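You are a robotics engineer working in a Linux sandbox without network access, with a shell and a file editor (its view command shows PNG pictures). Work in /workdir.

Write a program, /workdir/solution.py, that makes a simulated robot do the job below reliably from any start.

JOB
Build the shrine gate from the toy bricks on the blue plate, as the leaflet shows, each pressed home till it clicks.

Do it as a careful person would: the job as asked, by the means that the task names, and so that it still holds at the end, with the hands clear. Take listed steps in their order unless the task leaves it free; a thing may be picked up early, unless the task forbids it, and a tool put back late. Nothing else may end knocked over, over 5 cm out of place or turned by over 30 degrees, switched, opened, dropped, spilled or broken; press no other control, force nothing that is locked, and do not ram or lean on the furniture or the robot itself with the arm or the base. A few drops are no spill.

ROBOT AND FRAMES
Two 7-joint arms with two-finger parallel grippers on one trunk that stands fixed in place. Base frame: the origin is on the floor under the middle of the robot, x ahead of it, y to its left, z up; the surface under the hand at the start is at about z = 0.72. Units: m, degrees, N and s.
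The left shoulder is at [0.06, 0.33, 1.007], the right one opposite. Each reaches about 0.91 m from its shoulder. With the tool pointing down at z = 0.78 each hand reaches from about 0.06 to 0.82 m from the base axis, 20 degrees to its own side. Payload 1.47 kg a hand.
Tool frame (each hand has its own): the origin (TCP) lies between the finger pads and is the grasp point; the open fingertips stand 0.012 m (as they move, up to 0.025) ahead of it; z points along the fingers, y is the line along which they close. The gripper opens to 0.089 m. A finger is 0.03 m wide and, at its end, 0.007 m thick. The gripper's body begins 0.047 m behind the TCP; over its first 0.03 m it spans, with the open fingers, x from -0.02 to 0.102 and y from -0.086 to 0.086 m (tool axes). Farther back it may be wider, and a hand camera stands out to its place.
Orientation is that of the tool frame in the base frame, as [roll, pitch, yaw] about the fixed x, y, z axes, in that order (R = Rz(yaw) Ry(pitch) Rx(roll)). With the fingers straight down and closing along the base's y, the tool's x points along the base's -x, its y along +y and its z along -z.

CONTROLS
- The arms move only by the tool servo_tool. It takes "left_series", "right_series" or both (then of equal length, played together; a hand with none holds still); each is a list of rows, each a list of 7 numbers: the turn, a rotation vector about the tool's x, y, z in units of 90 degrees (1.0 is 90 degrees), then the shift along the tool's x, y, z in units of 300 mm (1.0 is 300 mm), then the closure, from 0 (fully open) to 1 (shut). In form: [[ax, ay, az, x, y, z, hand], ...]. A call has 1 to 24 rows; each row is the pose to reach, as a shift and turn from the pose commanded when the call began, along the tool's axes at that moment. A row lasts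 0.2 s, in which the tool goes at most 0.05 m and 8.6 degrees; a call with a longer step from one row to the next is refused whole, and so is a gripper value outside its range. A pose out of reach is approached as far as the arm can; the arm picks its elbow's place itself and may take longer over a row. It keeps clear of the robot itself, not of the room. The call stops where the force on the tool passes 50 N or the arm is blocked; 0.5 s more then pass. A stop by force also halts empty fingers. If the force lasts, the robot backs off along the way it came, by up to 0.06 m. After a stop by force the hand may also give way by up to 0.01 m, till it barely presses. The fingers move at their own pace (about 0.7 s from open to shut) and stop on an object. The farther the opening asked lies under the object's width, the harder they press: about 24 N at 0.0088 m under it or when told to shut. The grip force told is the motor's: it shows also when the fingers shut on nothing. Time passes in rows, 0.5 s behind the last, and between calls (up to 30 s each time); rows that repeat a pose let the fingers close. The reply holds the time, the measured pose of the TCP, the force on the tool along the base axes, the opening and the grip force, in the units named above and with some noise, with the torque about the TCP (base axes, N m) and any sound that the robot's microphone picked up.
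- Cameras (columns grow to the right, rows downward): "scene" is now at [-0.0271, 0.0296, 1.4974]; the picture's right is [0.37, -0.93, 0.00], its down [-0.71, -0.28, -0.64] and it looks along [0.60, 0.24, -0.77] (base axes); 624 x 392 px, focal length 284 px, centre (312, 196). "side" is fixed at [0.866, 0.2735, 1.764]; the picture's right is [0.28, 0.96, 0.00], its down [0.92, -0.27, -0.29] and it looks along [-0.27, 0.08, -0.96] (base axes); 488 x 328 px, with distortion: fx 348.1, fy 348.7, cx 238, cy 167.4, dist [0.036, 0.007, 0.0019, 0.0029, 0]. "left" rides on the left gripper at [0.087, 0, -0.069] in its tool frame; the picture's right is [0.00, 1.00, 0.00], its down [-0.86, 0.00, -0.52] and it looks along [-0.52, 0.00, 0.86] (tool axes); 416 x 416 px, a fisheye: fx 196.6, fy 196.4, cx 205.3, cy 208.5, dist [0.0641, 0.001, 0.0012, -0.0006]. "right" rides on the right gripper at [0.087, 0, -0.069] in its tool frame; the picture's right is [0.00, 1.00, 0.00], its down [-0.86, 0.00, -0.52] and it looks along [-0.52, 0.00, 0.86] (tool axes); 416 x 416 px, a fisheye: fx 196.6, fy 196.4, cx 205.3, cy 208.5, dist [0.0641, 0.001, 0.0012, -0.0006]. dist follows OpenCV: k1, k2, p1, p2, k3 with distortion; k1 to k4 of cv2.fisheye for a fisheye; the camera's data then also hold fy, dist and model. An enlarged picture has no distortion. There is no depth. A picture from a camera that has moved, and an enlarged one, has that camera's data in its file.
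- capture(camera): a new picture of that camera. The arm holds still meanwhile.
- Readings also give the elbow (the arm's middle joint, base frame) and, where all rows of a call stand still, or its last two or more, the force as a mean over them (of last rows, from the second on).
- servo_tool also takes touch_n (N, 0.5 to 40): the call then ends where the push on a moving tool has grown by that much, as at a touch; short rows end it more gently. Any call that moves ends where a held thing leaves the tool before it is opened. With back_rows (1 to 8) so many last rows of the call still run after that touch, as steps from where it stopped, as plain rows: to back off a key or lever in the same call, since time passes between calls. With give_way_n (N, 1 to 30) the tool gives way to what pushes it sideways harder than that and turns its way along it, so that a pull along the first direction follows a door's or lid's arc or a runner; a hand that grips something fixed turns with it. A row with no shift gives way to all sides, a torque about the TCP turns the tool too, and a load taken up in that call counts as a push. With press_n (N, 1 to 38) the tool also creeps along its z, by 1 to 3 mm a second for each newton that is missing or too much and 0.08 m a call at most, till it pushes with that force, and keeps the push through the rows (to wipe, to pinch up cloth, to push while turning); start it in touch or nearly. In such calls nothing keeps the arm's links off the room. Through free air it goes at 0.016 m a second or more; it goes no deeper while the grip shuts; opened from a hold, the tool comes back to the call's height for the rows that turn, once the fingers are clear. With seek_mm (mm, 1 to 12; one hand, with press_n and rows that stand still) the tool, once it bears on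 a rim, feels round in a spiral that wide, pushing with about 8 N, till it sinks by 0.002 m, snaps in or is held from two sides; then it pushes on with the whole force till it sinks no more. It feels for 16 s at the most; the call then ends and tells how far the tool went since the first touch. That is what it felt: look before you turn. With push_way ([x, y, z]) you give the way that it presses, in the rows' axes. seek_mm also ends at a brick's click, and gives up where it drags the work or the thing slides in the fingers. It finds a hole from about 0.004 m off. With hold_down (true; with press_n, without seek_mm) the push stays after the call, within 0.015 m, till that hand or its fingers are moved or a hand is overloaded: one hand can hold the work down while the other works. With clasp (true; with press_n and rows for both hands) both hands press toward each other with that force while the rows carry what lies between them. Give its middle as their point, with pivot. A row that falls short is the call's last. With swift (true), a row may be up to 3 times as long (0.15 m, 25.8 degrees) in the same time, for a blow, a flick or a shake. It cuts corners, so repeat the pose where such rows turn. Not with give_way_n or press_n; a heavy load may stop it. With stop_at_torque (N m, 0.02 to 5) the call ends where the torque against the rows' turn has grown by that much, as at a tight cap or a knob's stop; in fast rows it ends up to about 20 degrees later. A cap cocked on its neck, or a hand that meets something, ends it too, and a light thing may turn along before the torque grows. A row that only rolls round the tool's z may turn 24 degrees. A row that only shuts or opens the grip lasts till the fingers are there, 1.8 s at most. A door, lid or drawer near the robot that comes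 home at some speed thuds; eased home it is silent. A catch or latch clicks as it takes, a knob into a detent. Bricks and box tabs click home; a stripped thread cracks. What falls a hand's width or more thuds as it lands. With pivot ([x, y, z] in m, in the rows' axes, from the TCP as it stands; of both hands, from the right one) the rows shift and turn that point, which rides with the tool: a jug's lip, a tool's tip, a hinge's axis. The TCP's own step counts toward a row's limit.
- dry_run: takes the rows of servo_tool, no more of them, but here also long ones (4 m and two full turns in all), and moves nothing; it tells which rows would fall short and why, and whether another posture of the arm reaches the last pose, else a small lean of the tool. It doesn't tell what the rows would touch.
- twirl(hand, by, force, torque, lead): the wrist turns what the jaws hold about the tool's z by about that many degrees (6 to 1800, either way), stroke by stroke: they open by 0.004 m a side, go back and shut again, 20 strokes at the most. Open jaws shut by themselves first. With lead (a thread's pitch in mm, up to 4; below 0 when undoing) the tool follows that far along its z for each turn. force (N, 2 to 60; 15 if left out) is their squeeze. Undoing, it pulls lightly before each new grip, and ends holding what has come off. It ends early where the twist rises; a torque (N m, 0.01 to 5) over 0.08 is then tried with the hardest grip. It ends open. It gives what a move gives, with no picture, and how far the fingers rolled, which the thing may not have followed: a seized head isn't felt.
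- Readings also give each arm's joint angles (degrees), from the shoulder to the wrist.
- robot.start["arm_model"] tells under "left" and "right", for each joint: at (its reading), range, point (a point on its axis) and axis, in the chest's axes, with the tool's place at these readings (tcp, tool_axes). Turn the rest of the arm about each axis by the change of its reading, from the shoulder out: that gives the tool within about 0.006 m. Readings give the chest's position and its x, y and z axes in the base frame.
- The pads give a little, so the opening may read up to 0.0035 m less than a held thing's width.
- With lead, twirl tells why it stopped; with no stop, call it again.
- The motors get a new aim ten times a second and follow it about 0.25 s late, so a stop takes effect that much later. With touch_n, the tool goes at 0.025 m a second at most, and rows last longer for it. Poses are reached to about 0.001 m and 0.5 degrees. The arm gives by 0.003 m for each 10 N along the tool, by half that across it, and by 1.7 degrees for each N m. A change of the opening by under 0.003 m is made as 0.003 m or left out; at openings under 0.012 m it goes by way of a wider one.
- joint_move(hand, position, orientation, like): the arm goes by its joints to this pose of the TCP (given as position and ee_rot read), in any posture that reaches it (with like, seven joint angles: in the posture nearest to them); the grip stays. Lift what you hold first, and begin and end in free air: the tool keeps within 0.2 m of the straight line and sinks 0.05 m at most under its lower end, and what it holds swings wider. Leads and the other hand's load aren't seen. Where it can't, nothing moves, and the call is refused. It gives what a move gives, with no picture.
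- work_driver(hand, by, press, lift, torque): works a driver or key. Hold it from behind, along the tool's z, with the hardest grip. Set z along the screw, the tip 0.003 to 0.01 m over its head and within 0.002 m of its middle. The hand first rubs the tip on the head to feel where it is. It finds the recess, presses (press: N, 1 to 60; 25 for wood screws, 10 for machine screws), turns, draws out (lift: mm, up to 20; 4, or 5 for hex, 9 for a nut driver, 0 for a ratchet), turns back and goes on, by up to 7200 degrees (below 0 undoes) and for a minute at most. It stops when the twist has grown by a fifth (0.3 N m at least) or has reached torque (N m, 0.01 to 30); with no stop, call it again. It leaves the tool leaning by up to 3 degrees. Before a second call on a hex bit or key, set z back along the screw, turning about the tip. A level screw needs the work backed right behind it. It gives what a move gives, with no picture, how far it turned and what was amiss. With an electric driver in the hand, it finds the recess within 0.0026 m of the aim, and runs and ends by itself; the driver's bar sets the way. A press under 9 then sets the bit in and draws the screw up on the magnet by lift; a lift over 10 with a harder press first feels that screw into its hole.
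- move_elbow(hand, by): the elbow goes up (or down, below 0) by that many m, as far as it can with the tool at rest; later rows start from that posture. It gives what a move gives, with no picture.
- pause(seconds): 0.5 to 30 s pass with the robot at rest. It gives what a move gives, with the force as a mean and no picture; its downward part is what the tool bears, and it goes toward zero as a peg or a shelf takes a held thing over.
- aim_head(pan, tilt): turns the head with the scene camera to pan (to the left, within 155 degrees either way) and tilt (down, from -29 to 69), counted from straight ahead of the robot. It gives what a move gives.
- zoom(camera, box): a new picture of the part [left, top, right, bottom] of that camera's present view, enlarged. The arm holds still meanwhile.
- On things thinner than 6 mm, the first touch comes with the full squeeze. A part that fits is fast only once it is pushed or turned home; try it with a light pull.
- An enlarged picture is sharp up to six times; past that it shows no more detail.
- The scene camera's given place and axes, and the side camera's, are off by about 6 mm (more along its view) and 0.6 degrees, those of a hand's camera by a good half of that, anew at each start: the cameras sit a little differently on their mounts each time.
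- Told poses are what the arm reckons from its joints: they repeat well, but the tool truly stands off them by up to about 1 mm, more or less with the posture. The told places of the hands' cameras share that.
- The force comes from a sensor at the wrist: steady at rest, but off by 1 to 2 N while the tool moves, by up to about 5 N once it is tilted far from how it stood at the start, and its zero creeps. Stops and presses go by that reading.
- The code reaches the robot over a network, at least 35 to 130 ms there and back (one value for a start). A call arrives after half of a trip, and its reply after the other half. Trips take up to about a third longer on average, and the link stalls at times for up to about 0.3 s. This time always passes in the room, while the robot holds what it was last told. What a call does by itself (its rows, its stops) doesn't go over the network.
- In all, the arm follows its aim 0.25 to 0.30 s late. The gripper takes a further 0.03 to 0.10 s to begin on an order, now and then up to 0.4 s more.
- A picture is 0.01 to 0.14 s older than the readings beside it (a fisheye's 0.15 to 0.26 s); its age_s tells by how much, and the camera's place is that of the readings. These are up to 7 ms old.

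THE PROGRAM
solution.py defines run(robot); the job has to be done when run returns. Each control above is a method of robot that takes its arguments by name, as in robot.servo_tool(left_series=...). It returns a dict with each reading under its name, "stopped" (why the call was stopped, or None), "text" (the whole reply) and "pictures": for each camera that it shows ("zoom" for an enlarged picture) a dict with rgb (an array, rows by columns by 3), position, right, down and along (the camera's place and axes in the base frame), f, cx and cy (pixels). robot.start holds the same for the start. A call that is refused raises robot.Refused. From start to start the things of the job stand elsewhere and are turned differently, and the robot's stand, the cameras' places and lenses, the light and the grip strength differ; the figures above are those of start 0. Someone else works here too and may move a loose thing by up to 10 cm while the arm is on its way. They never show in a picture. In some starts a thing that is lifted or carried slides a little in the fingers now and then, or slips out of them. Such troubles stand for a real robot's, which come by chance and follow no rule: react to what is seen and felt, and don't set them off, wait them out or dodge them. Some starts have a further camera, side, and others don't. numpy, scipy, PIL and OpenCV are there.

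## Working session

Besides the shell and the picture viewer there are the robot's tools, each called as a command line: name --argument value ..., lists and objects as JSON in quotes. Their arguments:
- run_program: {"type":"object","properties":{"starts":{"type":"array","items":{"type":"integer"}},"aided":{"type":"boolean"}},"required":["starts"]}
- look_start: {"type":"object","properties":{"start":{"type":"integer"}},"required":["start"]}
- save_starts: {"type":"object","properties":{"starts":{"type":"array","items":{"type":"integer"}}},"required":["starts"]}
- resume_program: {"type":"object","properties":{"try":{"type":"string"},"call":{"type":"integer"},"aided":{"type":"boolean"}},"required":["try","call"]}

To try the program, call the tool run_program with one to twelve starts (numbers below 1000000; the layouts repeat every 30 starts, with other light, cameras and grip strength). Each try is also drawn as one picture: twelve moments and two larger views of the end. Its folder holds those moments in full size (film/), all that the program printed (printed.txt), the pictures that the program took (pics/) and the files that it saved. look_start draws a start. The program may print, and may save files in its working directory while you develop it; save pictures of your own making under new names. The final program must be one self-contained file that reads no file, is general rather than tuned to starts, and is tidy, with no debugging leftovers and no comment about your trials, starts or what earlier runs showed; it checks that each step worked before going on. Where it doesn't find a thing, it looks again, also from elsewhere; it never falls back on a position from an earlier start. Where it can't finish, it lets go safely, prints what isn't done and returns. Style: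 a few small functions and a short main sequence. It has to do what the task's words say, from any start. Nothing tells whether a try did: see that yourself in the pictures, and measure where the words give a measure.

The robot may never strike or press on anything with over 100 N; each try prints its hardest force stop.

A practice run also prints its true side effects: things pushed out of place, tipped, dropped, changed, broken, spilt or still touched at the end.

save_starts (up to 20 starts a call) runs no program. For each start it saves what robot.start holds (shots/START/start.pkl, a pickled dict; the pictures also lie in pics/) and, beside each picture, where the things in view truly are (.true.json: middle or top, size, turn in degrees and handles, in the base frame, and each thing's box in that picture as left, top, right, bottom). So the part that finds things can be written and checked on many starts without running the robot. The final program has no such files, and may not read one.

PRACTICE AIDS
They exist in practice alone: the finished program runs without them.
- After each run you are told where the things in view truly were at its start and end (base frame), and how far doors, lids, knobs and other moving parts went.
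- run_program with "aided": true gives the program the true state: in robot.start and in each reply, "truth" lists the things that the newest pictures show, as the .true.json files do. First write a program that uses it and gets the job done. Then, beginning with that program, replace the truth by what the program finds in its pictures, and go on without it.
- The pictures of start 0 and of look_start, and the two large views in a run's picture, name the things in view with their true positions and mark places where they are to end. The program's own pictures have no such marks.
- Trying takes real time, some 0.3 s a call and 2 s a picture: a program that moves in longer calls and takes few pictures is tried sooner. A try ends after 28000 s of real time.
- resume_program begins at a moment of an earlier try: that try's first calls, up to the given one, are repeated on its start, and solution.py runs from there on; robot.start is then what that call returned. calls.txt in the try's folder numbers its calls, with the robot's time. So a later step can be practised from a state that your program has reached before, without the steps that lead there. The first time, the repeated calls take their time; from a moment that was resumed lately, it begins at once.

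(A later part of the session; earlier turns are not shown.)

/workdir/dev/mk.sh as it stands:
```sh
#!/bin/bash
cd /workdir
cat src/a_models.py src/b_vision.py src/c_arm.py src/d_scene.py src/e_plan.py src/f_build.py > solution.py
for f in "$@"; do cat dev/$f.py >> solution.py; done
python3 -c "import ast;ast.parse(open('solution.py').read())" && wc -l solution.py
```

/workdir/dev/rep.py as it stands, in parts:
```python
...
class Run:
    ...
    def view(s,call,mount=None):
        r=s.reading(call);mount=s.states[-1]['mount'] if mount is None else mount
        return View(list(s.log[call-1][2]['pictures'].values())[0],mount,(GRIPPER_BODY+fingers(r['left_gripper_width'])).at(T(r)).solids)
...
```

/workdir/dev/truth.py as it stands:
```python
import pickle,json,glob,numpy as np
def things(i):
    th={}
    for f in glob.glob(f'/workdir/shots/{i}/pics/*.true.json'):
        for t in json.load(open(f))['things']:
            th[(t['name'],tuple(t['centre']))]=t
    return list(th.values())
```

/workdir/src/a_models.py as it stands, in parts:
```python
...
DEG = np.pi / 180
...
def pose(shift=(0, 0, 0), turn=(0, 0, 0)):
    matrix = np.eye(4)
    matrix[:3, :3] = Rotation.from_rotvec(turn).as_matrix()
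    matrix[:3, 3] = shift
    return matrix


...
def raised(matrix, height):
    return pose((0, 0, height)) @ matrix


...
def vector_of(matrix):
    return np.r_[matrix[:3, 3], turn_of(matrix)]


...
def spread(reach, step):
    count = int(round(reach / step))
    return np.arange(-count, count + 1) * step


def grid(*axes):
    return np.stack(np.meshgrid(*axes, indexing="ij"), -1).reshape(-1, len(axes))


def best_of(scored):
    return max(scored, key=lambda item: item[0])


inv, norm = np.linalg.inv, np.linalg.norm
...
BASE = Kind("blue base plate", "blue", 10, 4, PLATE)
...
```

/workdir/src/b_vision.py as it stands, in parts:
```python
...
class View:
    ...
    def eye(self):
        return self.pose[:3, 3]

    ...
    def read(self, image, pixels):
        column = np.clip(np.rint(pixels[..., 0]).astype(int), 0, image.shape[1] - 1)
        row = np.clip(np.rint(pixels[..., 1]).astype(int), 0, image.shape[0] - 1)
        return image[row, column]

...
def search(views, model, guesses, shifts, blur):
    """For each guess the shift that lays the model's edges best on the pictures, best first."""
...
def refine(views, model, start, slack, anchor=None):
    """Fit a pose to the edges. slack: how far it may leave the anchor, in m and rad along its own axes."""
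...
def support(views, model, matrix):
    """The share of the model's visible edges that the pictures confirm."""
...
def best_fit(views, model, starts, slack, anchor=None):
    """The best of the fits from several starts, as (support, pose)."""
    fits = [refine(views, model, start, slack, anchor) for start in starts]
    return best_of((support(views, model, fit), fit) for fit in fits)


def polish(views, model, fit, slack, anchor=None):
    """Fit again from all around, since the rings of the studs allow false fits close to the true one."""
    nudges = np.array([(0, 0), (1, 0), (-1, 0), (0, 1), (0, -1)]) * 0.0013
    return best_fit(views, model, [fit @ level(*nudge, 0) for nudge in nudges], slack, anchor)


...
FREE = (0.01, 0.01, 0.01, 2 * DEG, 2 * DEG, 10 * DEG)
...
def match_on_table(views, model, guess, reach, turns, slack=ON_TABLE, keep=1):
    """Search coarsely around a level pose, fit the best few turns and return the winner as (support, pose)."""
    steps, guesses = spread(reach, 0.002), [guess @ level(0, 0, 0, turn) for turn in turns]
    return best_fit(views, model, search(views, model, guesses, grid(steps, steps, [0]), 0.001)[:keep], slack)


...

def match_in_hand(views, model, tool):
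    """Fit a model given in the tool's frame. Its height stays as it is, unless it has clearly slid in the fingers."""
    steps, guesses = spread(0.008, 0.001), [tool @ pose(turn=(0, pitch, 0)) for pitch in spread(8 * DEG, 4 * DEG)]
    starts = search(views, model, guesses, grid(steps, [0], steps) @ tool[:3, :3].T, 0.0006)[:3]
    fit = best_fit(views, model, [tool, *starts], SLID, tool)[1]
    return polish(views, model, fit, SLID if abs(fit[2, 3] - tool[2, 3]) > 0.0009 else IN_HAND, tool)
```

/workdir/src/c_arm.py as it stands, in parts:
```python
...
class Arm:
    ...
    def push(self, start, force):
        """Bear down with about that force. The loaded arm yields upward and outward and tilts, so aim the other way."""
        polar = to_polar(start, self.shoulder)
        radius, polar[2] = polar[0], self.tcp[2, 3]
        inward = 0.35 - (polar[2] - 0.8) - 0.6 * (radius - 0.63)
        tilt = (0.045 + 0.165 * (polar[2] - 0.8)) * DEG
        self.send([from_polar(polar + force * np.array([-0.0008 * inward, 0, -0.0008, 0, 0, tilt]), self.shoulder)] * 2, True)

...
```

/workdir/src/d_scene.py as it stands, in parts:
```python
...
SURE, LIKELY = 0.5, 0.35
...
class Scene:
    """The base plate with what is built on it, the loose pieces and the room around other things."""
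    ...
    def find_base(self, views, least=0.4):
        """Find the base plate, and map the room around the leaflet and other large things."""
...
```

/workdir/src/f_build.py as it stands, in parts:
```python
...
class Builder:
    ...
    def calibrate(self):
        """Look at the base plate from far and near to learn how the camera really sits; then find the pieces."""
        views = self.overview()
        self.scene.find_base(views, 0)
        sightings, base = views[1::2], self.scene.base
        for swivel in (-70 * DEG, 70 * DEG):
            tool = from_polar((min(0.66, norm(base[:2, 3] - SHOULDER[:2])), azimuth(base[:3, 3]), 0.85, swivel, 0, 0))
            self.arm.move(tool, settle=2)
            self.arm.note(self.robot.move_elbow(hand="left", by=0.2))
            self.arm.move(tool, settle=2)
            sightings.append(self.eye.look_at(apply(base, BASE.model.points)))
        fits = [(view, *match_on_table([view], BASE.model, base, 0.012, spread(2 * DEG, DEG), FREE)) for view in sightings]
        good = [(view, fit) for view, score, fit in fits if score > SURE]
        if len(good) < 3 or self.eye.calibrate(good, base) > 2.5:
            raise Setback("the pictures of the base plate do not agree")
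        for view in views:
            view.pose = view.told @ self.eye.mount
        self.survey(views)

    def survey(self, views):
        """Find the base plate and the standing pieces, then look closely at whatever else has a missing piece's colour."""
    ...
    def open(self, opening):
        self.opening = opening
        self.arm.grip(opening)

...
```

```bash
cd /workdir && ls runs | tail -8; ls runs/019_start5; cat runs/019_start5/dbg.txt | head -50; cat dev/show.sh dev/rep.py dev/press.py
```

```text
018_start4
018_start7
019_start1
019_start2
019_start3
019_start4
019_start5
019_start6
calls.txt
dbg.txt
film
film.png
log.pkl
ov_025_b.jpg
ov_031_b.jpg
ov_031_h.jpg
ov_051_b.jpg
ov_057_b.jpg
ov_057_h.jpg
ov_061_b.jpg
ov_061_h.jpg
pics
printed.txt
solution.py
[13 20s] find_base [646.96 344.49 720.  ] 81.7 [54] cpu 6.4
[22 42s] calibrate rms 0.45 [ 2.72 -1.69 -7.39 -0.46 -0.16  0.12] [] cpu 0.1
[22 42s] find_base [647.08 340.38 720.  ] 81.4 [70] cpu 5.8
[22 42s] find_pieces red2x2brick(0.797,0.458,62) black2x3slope(0.707,0.565,98) red2x2brick(0.567,0.335,56) red2x2brick(0.580,0.180,103) red2x2brick(0.550,0.508,97) grey2x2brick(0.735,0.488,62) black2x3slope(0.654,0.165,-55) red2x2brick(0.563,0.651,108) red2x2brick(0.492,0.338,22) grey2x2brick(0.605,0.082,26) yellow2x2brick(0.484,0.397,171) black2x4brick(0.508,0.267,83) red2x8brick(0.746,0.102,114) red2x8plate(0.476,0.060,82) [60, 45, 73, 75, 74, 76, 76, 50, 67, 78, 70, 68, 61, 74, 48, 77, 72, 74] cpu 10.5
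[22 42s] ==== STEP 0 grey 2x2 brick
[22 42s] PICK grey2x2brick(0.735,0.488,62) polar [693.45  13.13 750.67 -41.01   0.     0.  ] open 0.042
[23 61s]      z=0.8500  F [0.1, 0.1, -0.2] w 0.0416  
[27 70s]     4 z=0.7510  F [0.2, 0.1, 0.0] w 0.0416  
[28 71s]      z=0.7511  F [0.2, 0.0, 0.0] w 0.0316  
[29 72s] pick w 0.0316 [83, 'P83'] cpu 0.4
[31 76s] sight FAILED the base plate is not where it was seen [79, 'P79', 66, 'P68', 63, 74, 54, 54]
Setback: the base plate is not where it was seen.
  recover at 31 step 0
[35 88s]     3.5 z=0.7510  F [0.3, 0.1, 1.5] w 0.0316  
[36 89s]      z=0.7499  F [0.0, 0.1, -0.1] w 0.0428  
[37 90s] put_down [628.84 482.52] polar [589.51  14.97 800.2  -60.07  -0.09  -0.05] [] cpu 0.6
[39 96s]      z=1.0698  F [0.1, 0.0, -0.2] w 0.0884  
[47 104s] find_base [647.   340.46 720.  ] 81.5 [68] cpu 5.3
[47 104s] find_pieces red2x2brick(0.580,0.180,103) red2x2brick(0.550,0.508,97) black2x3slope(0.654,0.165,-55) black2x3slope(0.707,0.565,98) grey2x2brick(0.629,0.483,44) red2x2brick(0.567,0.335,56) red2x2brick(0.796,0.458,62) red2x2brick(0.492,0.339,112) red2x2brick(0.563,0.651,109) yellow2x2brick(0.485,0.397,172) red2x8brick(0.746,0.102,114) grey2x2brick(0.604,0.082,117) black2x4brick(0.508,0.267,83) red2x8plate(0.475,0.059,82) [66, 46, 72, 75, 73, 72, 76, 52, 70, 72, 71, 69, 75, 51, 75, 69, 74] cpu 8.1
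[47 104s] ==== STEP 0 grey 2x2 brick
[47 104s] PICK grey2x2brick(0.629,0.483,44) polar [589.38  15.04 750.67  29.41  -0.    -0.  ] open 0.042
[48 119s]      z=1.0709  F [-0.2, 0.0, -0.1] w 0.0416  
[53 129s]     4 z=0.7506  F [0.2, 0.1, 0.0] w 0.0416  
[54 130s]      z=0.7509  F [0.1, 0.0, 0.0] w 0.0316  
[55 131s] pick w 0.0316 [63, 'P63'] cpu 0.4
[57 134s] sight held [0.81 1.88 0.   0.   0.13 0.02] base [ 1.94 -2.61  0.    0.    0.   -0.08] [46, 'P50', 70, 'P70', 55, 63, 59, 60] cpu 0.7
[59 138s]     3.5 z=0.7662 off [ 0.08 -0.16  9.19] tilt [-0.03 -0.3 ] yaw 0.5 F [0.0, -0.1, -0.3] w 0.0316  
[61 138s] sight held [-1.83 -0.12  2.33 -0.   -0.5   0.34] base [0.93 0.12 0.   0.   0.   0.  ] [86, 'P86', 63, 'P64'] cpu 2.0
[63 143s]     2 z=0.7617 off [-0.18  0.4   2.36] tilt [0.17 0.1 ] yaw 0.1 F [0.0, 0.2, -0.1] w 0.0316  the force on the tool 
[63 143s] end; cpu 44
show () 
{ 
    awk -v a=$2 -v b=$3 '{ if (match($0,/^\[[0-9]+/)) n=substr($0,2,RLENGTH-1)+0; if (n>=a && n<=b) print }' runs/$1/dbg.txt | cut -c1-${4:-190}
}
import sys;sys.path.insert(0,'/workdir/dev')
from t3 import *
U=np.array([1e3]*3+[1/DEG]*3)
KINDS=[BASE,*LOOSE_KINDS]
pal=np.array([(200,170,110),(0,0,255),(255,0,0),(255,255,0),(0,0,0),(130,130,130),(255,255,255)],np.uint8)
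T=lambda r:pose(r['left_position'],Rotation.from_euler('xyz',r['left_ee_rot'],degrees=True).as_rotvec())
class Run:
    def __init__(s,name):
        d=pickle.load(open(f'/workdir/runs/{name}/log.pkl','rb'));s.start,s.log=d[:2];s.states=d[2] if len(d)>2 else None
    def reading(s,call): return [r for _,_,r in s.log[:call] if 'left_position' in r][-1]
    def view(s,call,mount=None):
        r=s.reading(call);mount=s.states[-1]['mount'] if mount is None else mount
        return View(list(s.log[call-1][2]['pictures'].values())[0],mount,(GRIPPER_BODY+fingers(r['left_gripper_width'])).at(T(r)).solids)
    def survey(s,call,mount=None,n=3):
        idx=[i+1 for i in range(call) if s.log[i][0]=='capture'][-n:]
        return [s.view(j,mount) for i in idx for j in (i,i+1)]
    def scene(s,call):
        st=s.states[call-1];sc=Scene();sc.base,sc.built,sc.room=st['base'],LEAFLET[:st['built']],st['room']
        sc.loose=[Piece(KINDS[k],p) for k,p in st['loose']];sc.held=st['held'] and Piece(KINDS[st['held'][0]],st['held'][1]);return sc
def cmap(vs): return pal[np.vectorize(COLOURS.index)(colour_map(vs))][::-1,::-1]
def draw(v,items,k=2):
    im=cv2.resize(v.rgb.astype(np.uint8),None,fx=k,fy=k,interpolation=cv2.INTER_CUBIC)
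    for m,M in items:
        seen,px,n=v.edges(m.at(M))
        for u in px*k+(k-1)/2: cv2.circle(im,tuple(u.round().astype(int)),1 if k>1 else 0,(0,255,0),-1)
    return im
def save(ims,cols,out='/workdir/dev/m1.png'):
    h=max(i.shape[0] for i in ims);w=max(i.shape[1] for i in ims);M=np.zeros((h*-(-len(ims)//cols),w*cols,3),np.uint8)
    for k,i in enumerate(ims): M[k//cols*h:,k%cols*w:][:i.shape[0],:i.shape[1]]=i
    cv2.imwrite(out,M[...,::-1])
import sys,re
for f in sys.argv[1:]:
    print('##',f);cur=''
    for l in open(f'runs/{f}/dbg.txt'):
        if 'STEP' in l: st=l.split('STEP')[1].split()[0]
        m=re.search(r'\]\s+(\S*) z=(\S+) off \[\s*(\S+)\s+(\S+)\s+(\S+?)\s*\] tilt \[\s*(\S+)\s+(\S+?)\s*\] yaw (\S+) F \[(\S+), (\S+), (\S+)\]',l)
        if not m: continue
        k=m.group(1);v=[float(x) for x in m.groups()[1:]]
        if k=='2':
            if cur: print(cur)
            cur=f's{st:>2} ({v[1]:.1f},{v[2]:.1f}) z{v[3]:.1f}:'
        elif k=='L':
            cur+=f' {v[9]:.0f}@{v[3]:.1f}'+('*' if 'click' in l else '')+(f'[{v[7]:.0f},{v[8]:.0f}]' if abs(v[7])+abs(v[8])>3 else '')
    print(cur)
```

```bash
cd /workdir && sed -i 's/self.shoulder)\] \* 2, True)/self.shoulder)] * 2, loaded=True)/' src/c_arm.py && grep -n "loaded" src/c_arm.py && python3 -c "
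import cv2,numpy as np
ims=[cv2.imread('runs/019_start5/'+f) for f in ['ov_031_b.jpg','ov_057_b.jpg','ov_057_h.jpg','ov_061_b.jpg']]
print([i.shape for i in ims])
h=min(i.shape[0] for i in ims);w=min(i.shape[1] for i in ims)
ims=[cv2.resize(i,(800,800)) for i in ims]
cv2.imwrite('dev/m1.png',np.vstack([np.hstack(ims[:2]),np.hstack(ims[2:])]))"; cat dev/t3.py | head -30
```

```text
45:    def send(self, poses, loaded=False, **options):
57:        if loaded and not self.stopped:
89:        """Bear down with about that force. The loaded arm yields upward and outward and tilts, so aim the other way."""
94:        self.send([from_polar(polar + force * np.array([-0.0008 * inward, 0, -0.0008, 0, 0, tilt]), self.shoulder)] * 2, loaded=True)
[(832, 832, 3), (832, 832, 3), (832, 832, 3), (832, 832, 3)]
import sys,pickle,time;sys.path.insert(0,'dev')
exec(''.join(open(f'src/{f}.py').read() for f in ('a_models','b_vision','c_arm','d_scene','e_plan')))
from truth import things
np.set_printoptions(precision=2,suppress=True,linewidth=170)
def mk(l,mount=np.eye(4),w=0.0887):
    M=np.eye(4);M[:3,:3]=l[4];M[:3,3]=l[3]
    return View(l[1],mount,(GRIPPER_BODY+fingers(w)).at(M).solids)
NAMES={'grey two':GREY,'red two-by-two':RED,'yellow':YELLOW,'building plate':TIE,'eight brick':LINTEL,'four':RIDGE,'slop':SLOPE}
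def compare(loose,T):
    out=[];used=set()
    for t in T:
        k=[v for n,v in NAMES.items() if n in t['name']]
        if not k: continue
        c=[(norm(p.pose[:2,3]-t['centre'][:2]),p) for p in loose]
        d,p=min(c,key=lambda a:a[0])
        if d>0.015 or p.kind is not k[0]: out.append(f"MISS {t['name']} {t['centre']} ({p.kind.name} {d:.3f})");continue
        used.add(id(p));sy=p.kind.symmetry
        out.append(f"{d*1e3:.1f}/{wrap(sy*(yaw_of(p.pose)-t['yaw']*DEG))/sy/DEG:.0f}")
    out+=[f'EXTRA {p.kind.name} {p.pose[:2,3]}' for p in loose if id(p) not in used]
    return ' '.join(out)
if __name__=='__main__':
  ims=[]
  _id=identify
  def identify(*a):
    r=_id(*a);print(f'{a[1][0]}{a[3]*1e3:.0f}x{a[4]*1e3:.0f}:{r[0]:.2f}',end=' ');return r
  for s in (0,31,37,42,53,54):
    log=pickle.load(open(f'runs/008_start{s}/log.pkl','rb'));t0=time.time()
    vs=[mk(l) for l in log];sc=Scene();sc.find_base(vs[:6]);t1=time.time()
    sight=[]
    for v in [vs[1],vs[3],vs[5]]+vs[6:]:
```

View /workdir/dev/m1.png

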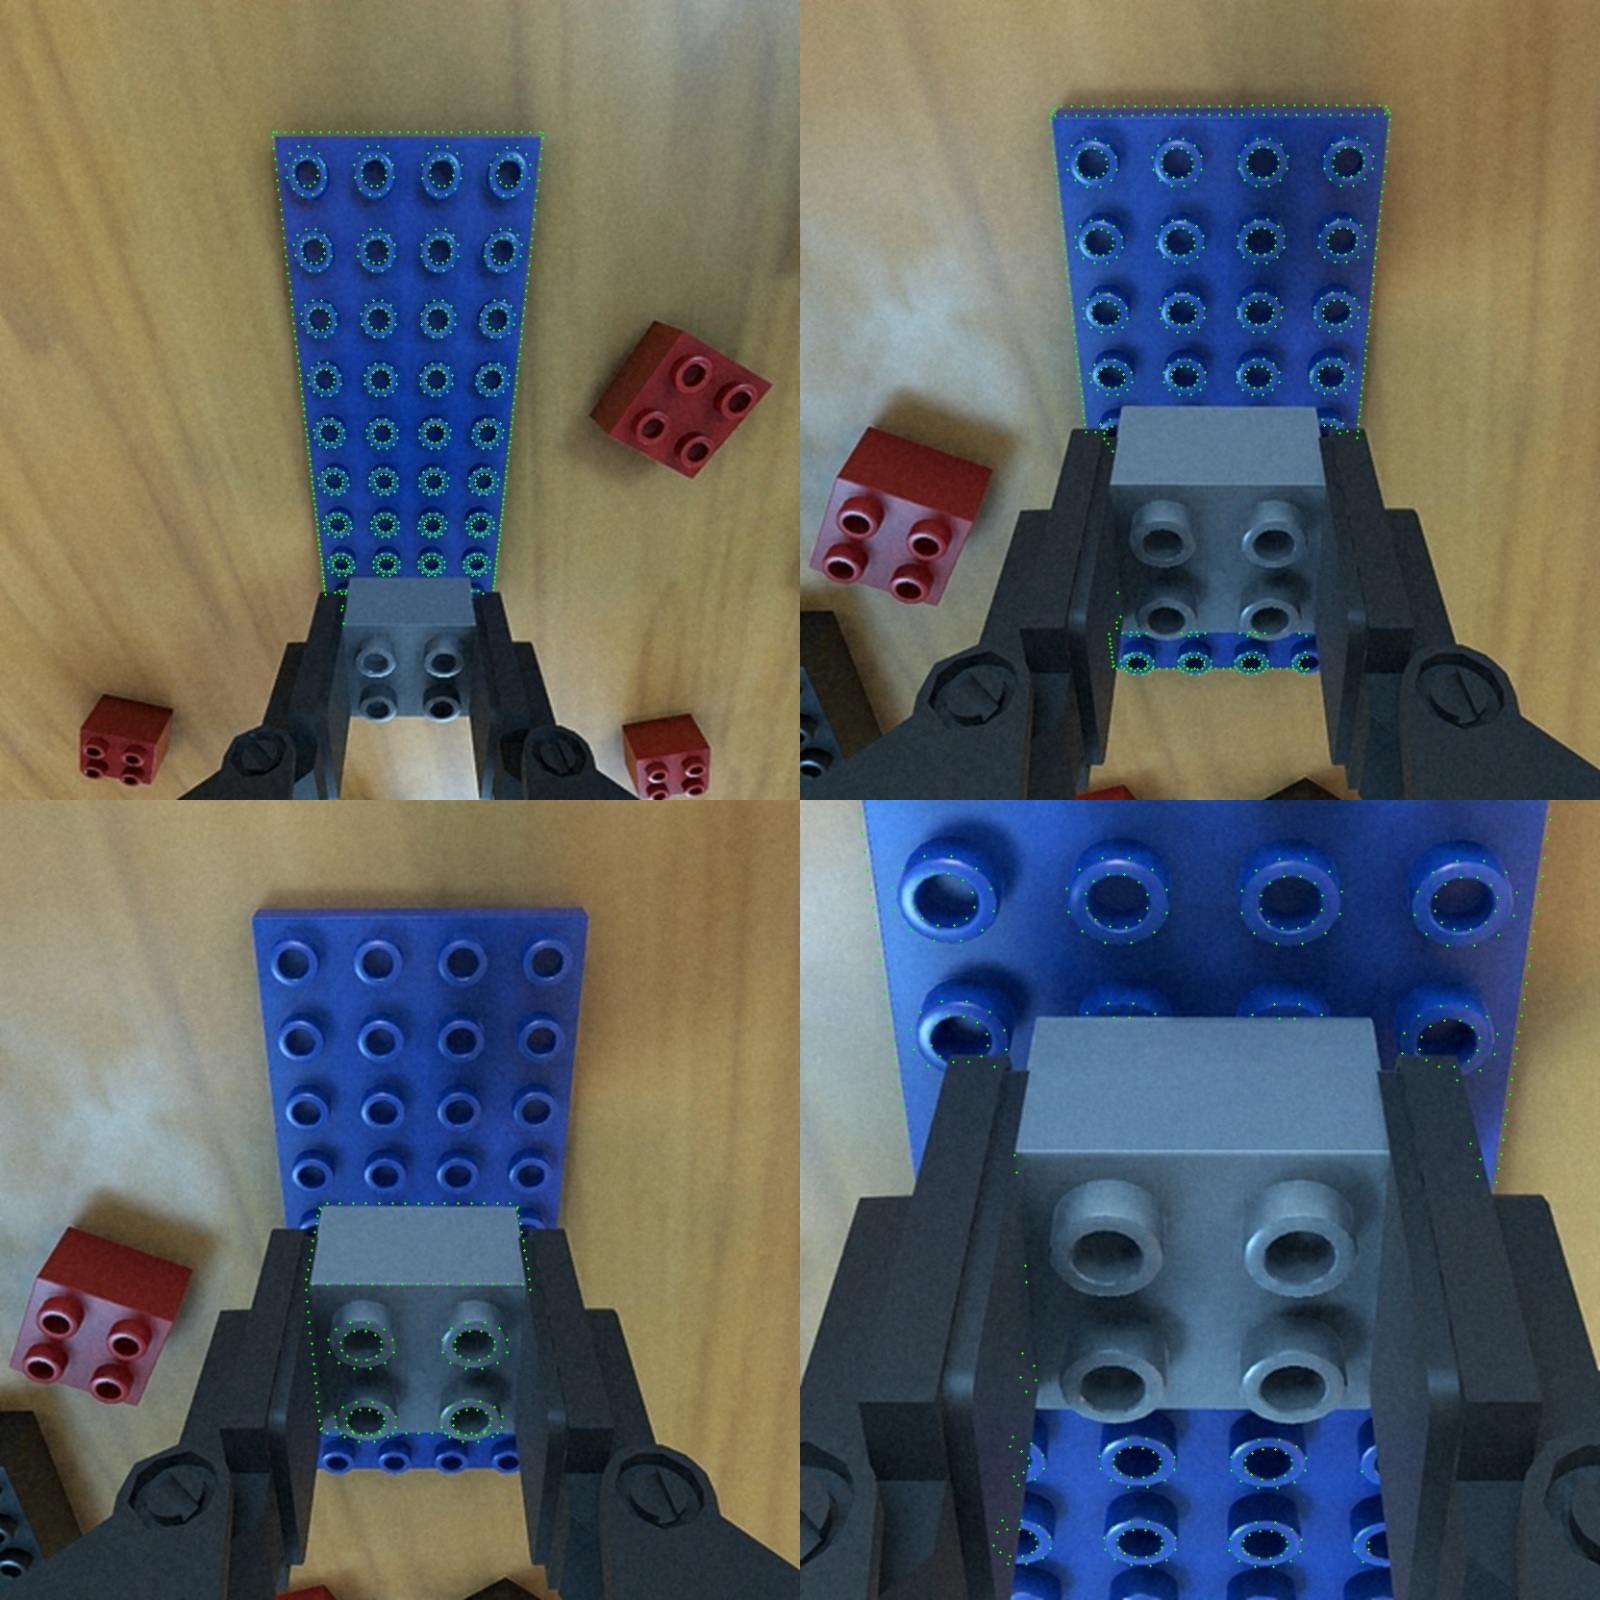

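```bash
cd /workdir && cat > dev/t17.py <<'EOF'
from rep import *
import glob
def sightings_of(R):
    z=[i+1 for i in range(len(R.log)) if R.log[i][0]=='zoom'][:5]
    return [R.view(i,np.eye(4)) for i in z],R.states[z[2]]['base'] if R.states[z[2]]['base'] is not None else R.states[z[2]+1]['base']
class E(Eye):
    def __init__(s): pass
if __name__=='__main__':
  for name in sys.argv[1:]:
    R=Run(name);vs,base=sightings_of(R)
    print(name,vector_of(R.states[-1]['mount'])*U)
    fits=[(v,*match_on_table([v],BASE.model,base,0.012,spread(2*DEG,DEG),FREE)) for v in vs]
    for v,s,f in fits:
        q=[(support([v],BASE.model,g),g) for g in [refine([v],BASE.model,f@pose((dx,0,dz)),FREE) for dz in (-.006,-.003,0,.003,.006) for dx in (-.001,0,.001)]]
        s2,f2=best_of(q)
        print('  %.2f'%s,vector_of(inv(base)@f)*U,' -> %.2f'%s2,vector_of(inv(base)@f2)*U)
EOF
python3 dev/t17.py 019_start5 019_start1 019_start2 019_start3 019_start4 019_start6 018_start0 018_start7
```

```text
019_start5 [ 2.72 -1.69 -7.39 -0.46 -0.16  0.12]
  0.84 [-3.52  0.23 -8.89 -0.21  0.12 -0.12]  -> 0.84 [-3.57  0.22 -8.97 -0.22  0.14 -0.13]
  0.84 [-2.78  0.98 -9.22  0.27  0.03 -0.07]  -> 0.84 [-2.8   1.02 -9.38  0.47  0.04 -0.08]
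  0.71 [-3.58  0.19 -7.86 -0.17 -0.6  -0.14]  -> 0.82 [-1.9   0.22 -8.32  0.12  0.31 -0.09]
  0.68 [-0.23 -0.96 -4.99 -0.77  0.95  0.06]  -> 0.93 [ 0.8  -0.31 -7.22 -0.04  0.16 -0.13]
  0.49 [-2.96 -0.01 -1.95 -0.36 -1.1   0.12]  -> 0.88 [-6.57 -0.24 -7.47  0.02 -0.   -0.16]
019_start1 [-1.96  1.75  2.93 -0.27 -0.02  0.12]
  0.85 [ 2.19 -0.55  1.63 -0.41 -0.17  0.14]  -> 0.85 [ 2.21 -0.54  1.67 -0.41 -0.18  0.14]
  0.91 [ 0.18 -0.26  2.41 -1.39 -0.38  0.12]  -> 0.91 [ 0.18 -0.27  2.41 -1.48 -0.41  0.13]
  0.90 [-1.44  1.05  0.82 -0.3  -0.01  0.13]  -> 0.90 [-1.43  1.05  0.81 -0.31 -0.01  0.12]
  0.94 [-3.8   3.84  1.2  -0.18  0.15  0.13]  -> 0.94 [-3.8   3.84  1.2  -0.18  0.15  0.13]
  0.92 [ 4.42  2.32  1.46 -0.09 -0.26  0.15]  -> 0.93 [ 4.42  2.32  1.46 -0.09 -0.27  0.15]
019_start2 [-2.37  0.73 -1.22  0.45 -0.17  0.15]
  0.79 [-0.03 -2.45 -0.33  0.04  0.35  0.06]  -> 0.80 [ 0.3  -2.32  0.26 -0.16  0.26  0.1 ]
  0.94 [-0.14 -0.02 -0.67 -0.53 -0.21  0.03]  -> 0.94 [-0.14 -0.02 -0.67 -0.56 -0.21  0.03]
  0.82 [ 0.27  2.68 -0.6   0.62  0.46  0.07]  -> 0.82 [ 0.25  2.67 -0.56  0.64  0.47  0.07]
  0.91 [ 3.19  2.27 -0.98  0.4  -0.44  0.01]  -> 0.91 [ 3.19  2.27 -0.98  0.41 -0.44  0.01]
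  0.90 [ 2.59 -4.04 -0.8   0.04  0.42  0.  ]  -> 0.90 [ 2.59 -4.04 -0.8   0.04  0.42  0.  ]
019_start3 [ 0.46  0.21 -1.37 -0.14  0.03 -0.04]
  0.85 [ 0.51  0.55 -1.51 -0.36 -0.32  0.07]  -> 0.85 [ 0.5   0.55 -1.53 -0.38 -0.32  0.08]
  0.90 [-0.12  0.07 -1.72 -0.54 -0.25  0.09]  -> 0.90 [-0.13  0.07 -1.82 -0.49 -0.25  0.07]
  0.86 [-0.46 -0.83 -1.19 -0.1   0.28  0.03]  -> 0.86 [-0.57 -0.85 -1.03 -0.06  0.3   0.04]
  0.91 [-0.36  0.06 -1.57 -0.2   0.02 -0.03]  -> 0.91 [-0.36  0.05 -1.57 -0.21  0.   -0.03]
  0.89 [-0.78  0.98 -1.26  0.   -0.16 -0.01]  -> 0.89 [-0.79  0.98 -1.26 -0.   -0.15 -0.01]
019_start4 [ 2.1   2.15 -1.25 -0.2  -0.04 -0.01]
  0.66 [ 0.77  0.53 -2.51 -0.46 -0.03  0.03]  -> 0.70 [ 0.89  0.53 -2.18 -0.57 -0.17  0.04]
  0.77 [-0.42 -0.08 -0.13 -0.57  0.78 -0.01]  -> 0.78 [-0.43 -0.09 -0.13 -0.62  0.8  -0.01]
  0.66 [-0.56 -0.99 -4.57 -1.19  0.14 -0.09]  -> 0.70 [-0.43 -0.95 -4.31 -0.71 -0.17  0.01]
  0.94 [-3.06  0.79 -2.34 -0.12  0.25 -0.02]  -> 0.94 [-3.06  0.79 -2.34 -0.13  0.26 -0.02]
  0.88 [ 1.02  3.94 -2.45 -0.26 -0.22 -0.02]  -> 0.89 [ 1.02  3.95 -2.45 -0.26 -0.22 -0.02]
019_start6 [ 1.35 -0.48 -1.62  0.26  0.18  0.43]
  0.84 [-0.85  0.06 -2.09  0.07 -0.29  0.05]  -> 0.84 [-0.84  0.06 -2.08  0.07 -0.29  0.05]
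  0.85 [-0.06  0.41 -0.49 -0.03 -0.18  0.06]  -> 0.86 [-0.08  0.34 -0.31 -0.38 -0.04  0.07]
  0.90 [ 1.2  -0.07  0.25  0.09 -0.33  0.01]  -> 0.90 [ 1.24 -0.08  0.21  0.1  -0.35  0.01]
  0.98 [-1.52 -3.7  -0.83 -0.36 -0.34 -0.02]  -> 0.98 [-1.52 -3.7  -0.83 -0.37 -0.34 -0.02]
  0.92 [-4.86  1.12 -0.67  0.35  0.16 -0.03]  -> 0.92 [-4.86  1.12 -0.67  0.36  0.16 -0.03]
018_start0 [-1.52  0.32  1.29 -0.1   0.16  0.01]
  0.84 [ 0.24 -0.    0.28 -0.18 -0.19  0.04]  -> 0.84 [ 0.25 -0.    0.3  -0.19 -0.19  0.04]
  0.87 [-0.33  0.38  2.   -0.34 -0.02  0.03]  -> 0.87 [-0.33  0.38  2.   -0.37 -0.03  0.03]
  0.89 [-0.75  0.28  1.62 -0.18  0.11 -0.01]  -> 0.89 [-0.75  0.28  1.62 -0.19  0.11 -0.01]
  0.97 [-0.82  2.3   0.93 -0.14  0.14 -0.03]  -> 0.98 [-0.82  2.3   0.94 -0.14  0.14 -0.03]
  0.90 [ 1.23 -0.15  1.14  0.03 -0.3   0.01]  -> 0.90 [ 1.23 -0.15  1.14  0.03 -0.31  0.01]
018_start7 [-2.11  1.7   0.35 -0.45 -0.29  0.23]
  0.82 [-0.55 -2.07 -1.09 -0.29  0.12 -0.05]  -> 0.82 [-0.55 -2.07 -1.08 -0.3   0.13 -0.04]
  0.90 [-2.01  0.81 -0.7  -1.01  0.29  0.03]  -> 0.90 [-2.01  0.8  -0.69 -1.06  0.31  0.03]
  0.79 [-2.58  4.08 -2.34 -0.06  0.55 -0.07]  -> 0.80 [-2.46  4.24 -2.14  0.84  1.12 -0.14]
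  0.96 [-1.38  7.48 -1.07 -0.24  0.37  0.  ]  -> 0.96 [-1.38  7.47 -1.07 -0.25  0.37 -0.  ]
  0.88 [ 3.92  0.91 -1.26 -0.31 -0.29 -0.  ]  -> 0.88 [ 3.92  0.91 -1.26 -0.32 -0.29 -0.  ]
```

```bash
cd /workdir && python3 - <<'EOF'
import re
p='src/b_vision.py';s=open(p).read()
s=s.replace('''def match_in_hand(''','''def match_freely(views, model, guess):
    """Fit a model that seems to be off in every way, as it does to a camera that is not calibrated yet."""
    steps, guesses = spread(0.016, 0.002), [raised(guess, rise) for rise in spread(0.012, 0.003)]
    starts = search(views, model, guesses, grid(steps, steps, [0]), 0.001)[:4]
    return polish(views, model, best_fit(views, model, starts, FREE)[1], FREE)


def match_in_hand(''')
open(p,'w').write(s)
p='src/f_build.py';s=open(p).read()
s=s.replace("*match_on_table([view], BASE.model, base, 0.012, spread(2 * DEG, DEG), FREE))","*match_freely([view], BASE.model, base))")
open(p,'w').write(s)
EOF
cat > dev/t18.py <<'EOF'
from t17 import *
rng=np.random.default_rng(int(sys.argv[1]))
for name in sys.argv[2:]:
    R=Run(name);vs,base=sightings_of(R);e=E()
    fits=[(v,*match_freely([v],BASE.model,base)) for v in vs]
    rms=e.calibrate([(v,f) for v,s,f in fits],base);m0=e.mount
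    print(name,[round(s,2) for v,s,f in fits],'%.2f'%rms,vector_of(m0)*U)
    for k in range(2):
        err=pose(rng.normal(size=3)*(.004,.004,.006),rng.normal(size=3)*.4*DEG)
        t=time.time()
        sv=R.survey(13,np.eye(4))
        vs,_=sightings_of(R)
        for v in sv+vs: v.told=v.pose=v.told@m0@inv(err)
        sc=Scene();sc.find_base(sv,0);b=sc.base
        fits=[(v,*match_freely([v],BASE.model,b)) for v in vs]
        rms=e.calibrate([(v,f) for v,s,f in fits if s>SURE],b)
        print('   ',vector_of(err)*U,[round(s,2) for v,s,f in fits],'%.2f'%rms,vector_of(inv(err)@e.mount)*U,'%.0fs'%(time.time()-t))
EOF
(python3 dev/t18.py 1 019_start5 019_start1 019_start2 019_start3 > /tmp/a.txt &  python3 dev/t18.py 2 019_start4 019_start6 018_start0 018_start7 > /tmp/b.txt; wait); cat /tmp/a.txt /tmp/b.txt | sed 's/np.float64//g'
```

```text
019_start5 [(0.84), (0.84), (0.81), (0.93), (0.88)] 0.19 [ 0.84  0.3  -8.33 -0.04 -0.04  0.02]
    [ 1.38  3.29  1.98 -0.52  0.36  0.18] [(0.84), (0.84), (0.81), (0.93), (0.88)] 0.19 [ 0.04  0.22 -0.22  0.03 -0.01 -0.01] 13s
    [-2.15  2.32  2.19  0.12  0.01  0.22] [(0.84), (0.84), (0.81), (0.93), (0.88)] 0.19 [ 0.04  0.04 -0.18 -0.01 -0.01 -0.01] 12s
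019_start1 [(0.85), (0.91), (0.9), (0.94), (0.93)] 0.15 [-1.96  1.75  2.93 -0.28 -0.02  0.12]
    [-2.95 -0.65 -2.89  0.24  0.02 -0.12] [(0.85), (0.91), (0.9), (0.94), (0.92)] 0.15 [ 0.02 -0.14  0.1  -0.02 -0.    0.01] 14s
    [-3.13 -1.03  0.05 -0.11  0.52  0.4 ] [(0.85), (0.91), (0.9), (0.94), (0.93)] 0.16 [ 0.07 -0.01  0.04 -0.   -0.01 -0.01] 13s
019_start2 [(0.8), (0.94), (0.82), (0.91), (0.9)] 0.11 [-2.37  0.73 -1.22  0.45 -0.17  0.15]
    [-10.84  -7.56  -1.05  -0.17   0.09   0.09] [(0.8), (0.94), (0.82), (0.91), (0.9)] 0.12 [ 0.09  0.41 -0.14  0.07 -0.02  0.01] 17s
    [ 8.47 -4.45 -2.27  0.82  0.26  0.27] [(0.8), (0.94), (0.82), (0.91), (0.9)] 0.11 [-0.05  0.04 -0.04  0.    0.01 -0.  ] 12s
019_start3 [(0.85), (0.9), (0.86), (0.91), (0.89)] 0.15 [ 0.46  0.21 -1.37 -0.14  0.03 -0.03]
    [-2.06 -6.59  1.    0.04 -0.49 -0.27] [(0.85), (0.9), (0.86), (0.91), (0.89)] 0.16 [-0.05  0.17 -0.13  0.02  0.01  0.01] 13s
    [-0.29 -3.78 -0.59  0.04  0.01 -0.2 ] [(0.85), (0.9), (0.86), (0.91), (0.89)] 0.15 [-0.    0.07 -0.06  0.01 -0.    0.01] 13s
019_start4 [(0.69), (0.78), (0.69), (0.94), (0.89)] 0.15 [ 2.03  2.15 -1.2  -0.2  -0.02 -0.  ]
    [ 0.76 -2.09 -2.48 -0.98  0.72  0.46] [(0.69), (0.78), (0.7), (0.94), (0.89)] 0.17 [ 0.07  0.33 -0.04  0.07 -0.01 -0.02] 11s
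    [-1.3   3.1   1.69 -0.22  0.39 -0.12] [(0.69), (0.77), (0.7), (0.94), (0.89)] 0.14 [ 0.05  0.02 -0.03  0.   -0.01  0.01] 12s
019_start6 [(0.84), (0.87), (0.9), (0.98), (0.92)] 0.12 [ 1.35 -0.51 -1.62  0.26  0.18  0.43]
    [-1.32 -3.17  2.73 -0.04  0.22 -0.24] [(0.84), (0.86), (0.9), (0.98), (0.92)] 0.12 [ 0.02  0.2  -0.14  0.03 -0.01  0.03] 14s
    [ 0.51 -3.57  5.05  0.08  0.13  0.16] [(0.84), (0.87), (0.9), (0.98), (0.92)] 0.12 [ 0.    0.22 -0.19  0.03  0.    0.01] 12s
018_start0 [(0.84), (0.87), (0.89), (0.97), (0.9)] 0.12 [-1.49  0.34  1.47 -0.1   0.16  0.01]
    [-4.04  3.13 12.34 -0.66 -0.69 -0.6 ] [(0.84), (0.87), (0.89), (0.97), (0.9)] 0.14 [-0.07  0.2  -0.21  0.02  0.02  0.02] 19s
    [3.37 0.51 6.47 0.29 0.08 0.11] [(0.84), (0.87), (0.89), (0.97), (0.9)] 0.13 [-0.05 -0.05 -0.07 -0.02  0.01 -0.  ] 14s
018_start7 [(0.82), (0.9), (0.79), (0.96), (0.87)] 0.13 [-2.09  1.73  0.56 -0.45 -0.29  0.23]
    [-0.68  3.47 -6.78 -0.17  0.1   0.72] [(0.82), (0.9), (0.79), (0.96), (0.88)] 0.14 [ 0.02 -0.28  0.15 -0.04 -0.01 -0.03] 15s
    [-3.06 -4.32 -3.38  0.39 -0.09  0.53] [(0.82), (0.9), (0.79), (0.96), (0.88)] 0.13 [ 0.02 -0.16  0.01 -0.03 -0.01 -0.02] 13s
```

```bash
cd /workdir && sed -i 's/self.eye.calibrate(good, base) > 2.5/self.eye.calibrate(good, base) > 0.6/' src/f_build.py && dev/mk.sh debug
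```

```text
1334 solution.py
```

run_program --starts '[5,1]' --aided true

```text
start 5: the program ran to its end; ended at 653 s after 418 calls; force stops 1, the hardest at 50 N; side effects: none; picture: runs/020_start5/film.png
truly, at the start (base frame, m): blue base plate middle [0.648, 0.341, 0.725], turned 82.0 degrees; grey two-by-two brick middle [0.736, 0.489, 0.732], turned -118.0 degrees; grey two-by-two brick middle [0.606, 0.082, 0.732], turned -64.0 degrees; red two-by-two brick middle [0.493, 0.339, 0.732], turned -68.0 degrees; red two-by-two brick middle [0.562, 0.652, 0.732], turned -72.0 degrees; red two-by-two brick middle [0.567, 0.335, 0.732], turned -124.0 degrees; red two-by-two brick middle [0.581, 0.181, 0.732], turned -77.0 degrees; red two-by-eight building plate middle [0.477, 0.06, 0.725], turned -98.0 degrees; yellow two-by-two brick middle [0.485, 0.397, 0.732], turned -98.0 degrees; red two-by-two brick middle [0.797, 0.46, 0.732], turned -118.0 degrees; red two-by-two brick middle [0.55, 0.508, 0.732], turned 97.0 degrees; red two-by-eight brick middle [0.748, 0.103, 0.732], turned 114.0 degrees; black two-by-four brick middle [0.509, 0.267, 0.732], turned -97.0 degrees; black two-by-three sloped brick middle [0.655, 0.166, 0.732], turned -55.0 degrees; black two-by-three sloped brick middle [0.708, 0.566, 0.732], turned 98.0 degrees; leaflet middle [0.303, 0.437, 0.853], turned 94.0 degrees
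truly, at the end (base frame, m): blue base plate middle [0.643, 0.34, 0.725], turned 83.0 degrees; grey two-by-two brick middle [0.647, 0.372, 0.738], turned 173.0 degrees; grey two-by-two brick middle [0.64, 0.309, 0.738], turned -97.0 degrees; red two-by-two brick middle [0.647, 0.372, 0.776], turned -97.0 degrees; red two-by-two brick middle [0.647, 0.372, 0.802], turned -7.0 degrees; red two-by-two brick middle [0.647, 0.372, 0.757], turned 173.0 degrees; red two-by-two brick middle [0.64, 0.309, 0.757], turned -7.0 degrees; red two-by-eight building plate middle [0.643, 0.34, 0.789], turned -97.0 degrees; yellow two-by-two brick middle [0.643, 0.34, 0.802], turned 173.0 degrees; red two-by-two brick middle [0.639, 0.309, 0.802], turned 173.0 degrees; red two-by-two brick middle [0.639, 0.309, 0.777], turned -7.0 degrees; red two-by-eight brick middle [0.643, 0.34, 0.821], turned 83.0 degrees; black two-by-four brick middle [0.643, 0.34, 0.841], turned -97.0 degrees; black two-by-three sloped brick middle [0.65, 0.396, 0.84], turned 83.0 degrees; black two-by-three sloped brick middle [0.637, 0.285, 0.841], turned -97.0 degrees; toy mallet middle [0.25, -0.264, 0.859], turned 90.0 degrees
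tamp 10 340 True clicks 0 1
The shrine gate is built.

start 1: the program ran to its end; ended at 734 s after 457 calls; force stops 0; side effects: none; picture: runs/020_start1/film.png
truly, at the start (base frame, m): blue base plate middle [0.691, 0.347, 0.725], turned 75.0 degrees; grey two-by-two brick middle [0.629, 0.567, 0.732], turned -98.0 degrees; grey two-by-two brick middle [0.715, 0.034, 0.732], turned -55.0 degrees; red two-by-two brick middle [0.557, 0.438, 0.732], turned -65.0 degrees; red two-by-two brick middle [0.645, 0.689, 0.732], turned -111.0 degrees; red two-by-two brick middle [0.576, 0.291, 0.732], turned -67.0 degrees; red two-by-two brick middle [0.498, 0.208, 0.732], turned -91.0 degrees; red two-by-eight building plate middle [0.481, 0.092, 0.725], turned -81.0 degrees; yellow two-by-two brick middle [0.533, 0.525, 0.732], turned -93.0 degrees; red two-by-two brick middle [0.784, 0.461, 0.732], turned -89.0 degrees; red two-by-two brick middle [0.714, 0.494, 0.732], turned 80.0 degrees; red two-by-eight brick middle [0.701, 0.146, 0.732], turned 97.0 degrees; black two-by-four brick middle [0.63, 0.189, 0.732], turned -74.0 degrees; black two-by-three sloped brick middle [0.591, 0.087, 0.732], turned -94.0 degrees; black two-by-three sloped brick middle [0.739, 0.566, 0.732], turned 73.0 degrees; leaflet middle [0.35, 0.468, 0.853], turned 106.0 degrees
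truly, at the end (base frame, m): blue base plate middle [0.686, 0.345, 0.725], turned 76.0 degrees; grey two-by-two brick middle [0.694, 0.376, 0.738], turned 166.0 degrees; grey two-by-two brick middle [0.678, 0.314, 0.738], turned -104.0 degrees; red two-by-two brick middle [0.678, 0.314, 0.757], turned -14.0 degrees; red two-by-two brick middle [0.694, 0.376, 0.802], turned -104.0 degrees; red two-by-two brick middle [0.694, 0.376, 0.757], turned -14.0 degrees; red two-by-two brick middle [0.678, 0.314, 0.777], turned -104.0 degrees; red two-by-eight building plate middle [0.686, 0.345, 0.789], turned -104.0 degrees; yellow two-by-two brick middle [0.686, 0.345, 0.802], turned 166.0 degrees; red two-by-two brick middle [0.678, 0.314, 0.802], turned 166.0 degrees; red two-by-two brick middle [0.694, 0.376, 0.776], turned -14.0 degrees; red two-by-eight brick middle [0.686, 0.345, 0.821], turned 76.0 degrees; black two-by-four brick middle [0.686, 0.345, 0.841], turned -104.0 degrees; black two-by-three sloped brick middle [0.7, 0.399, 0.84], turned 75.0 degrees; black two-by-three sloped brick middle [0.672, 0.29, 0.841], turned -104.0 degrees; leaflet middle [0.35, 0.468, 0.853], turned 106.0 degrees
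Setback: the red 2x2 brick is not where it was seen.
  recover at 104 step 3
miss 9 294
tamp 10 368 True clicks 0 -1
The shrine gate is built.
```

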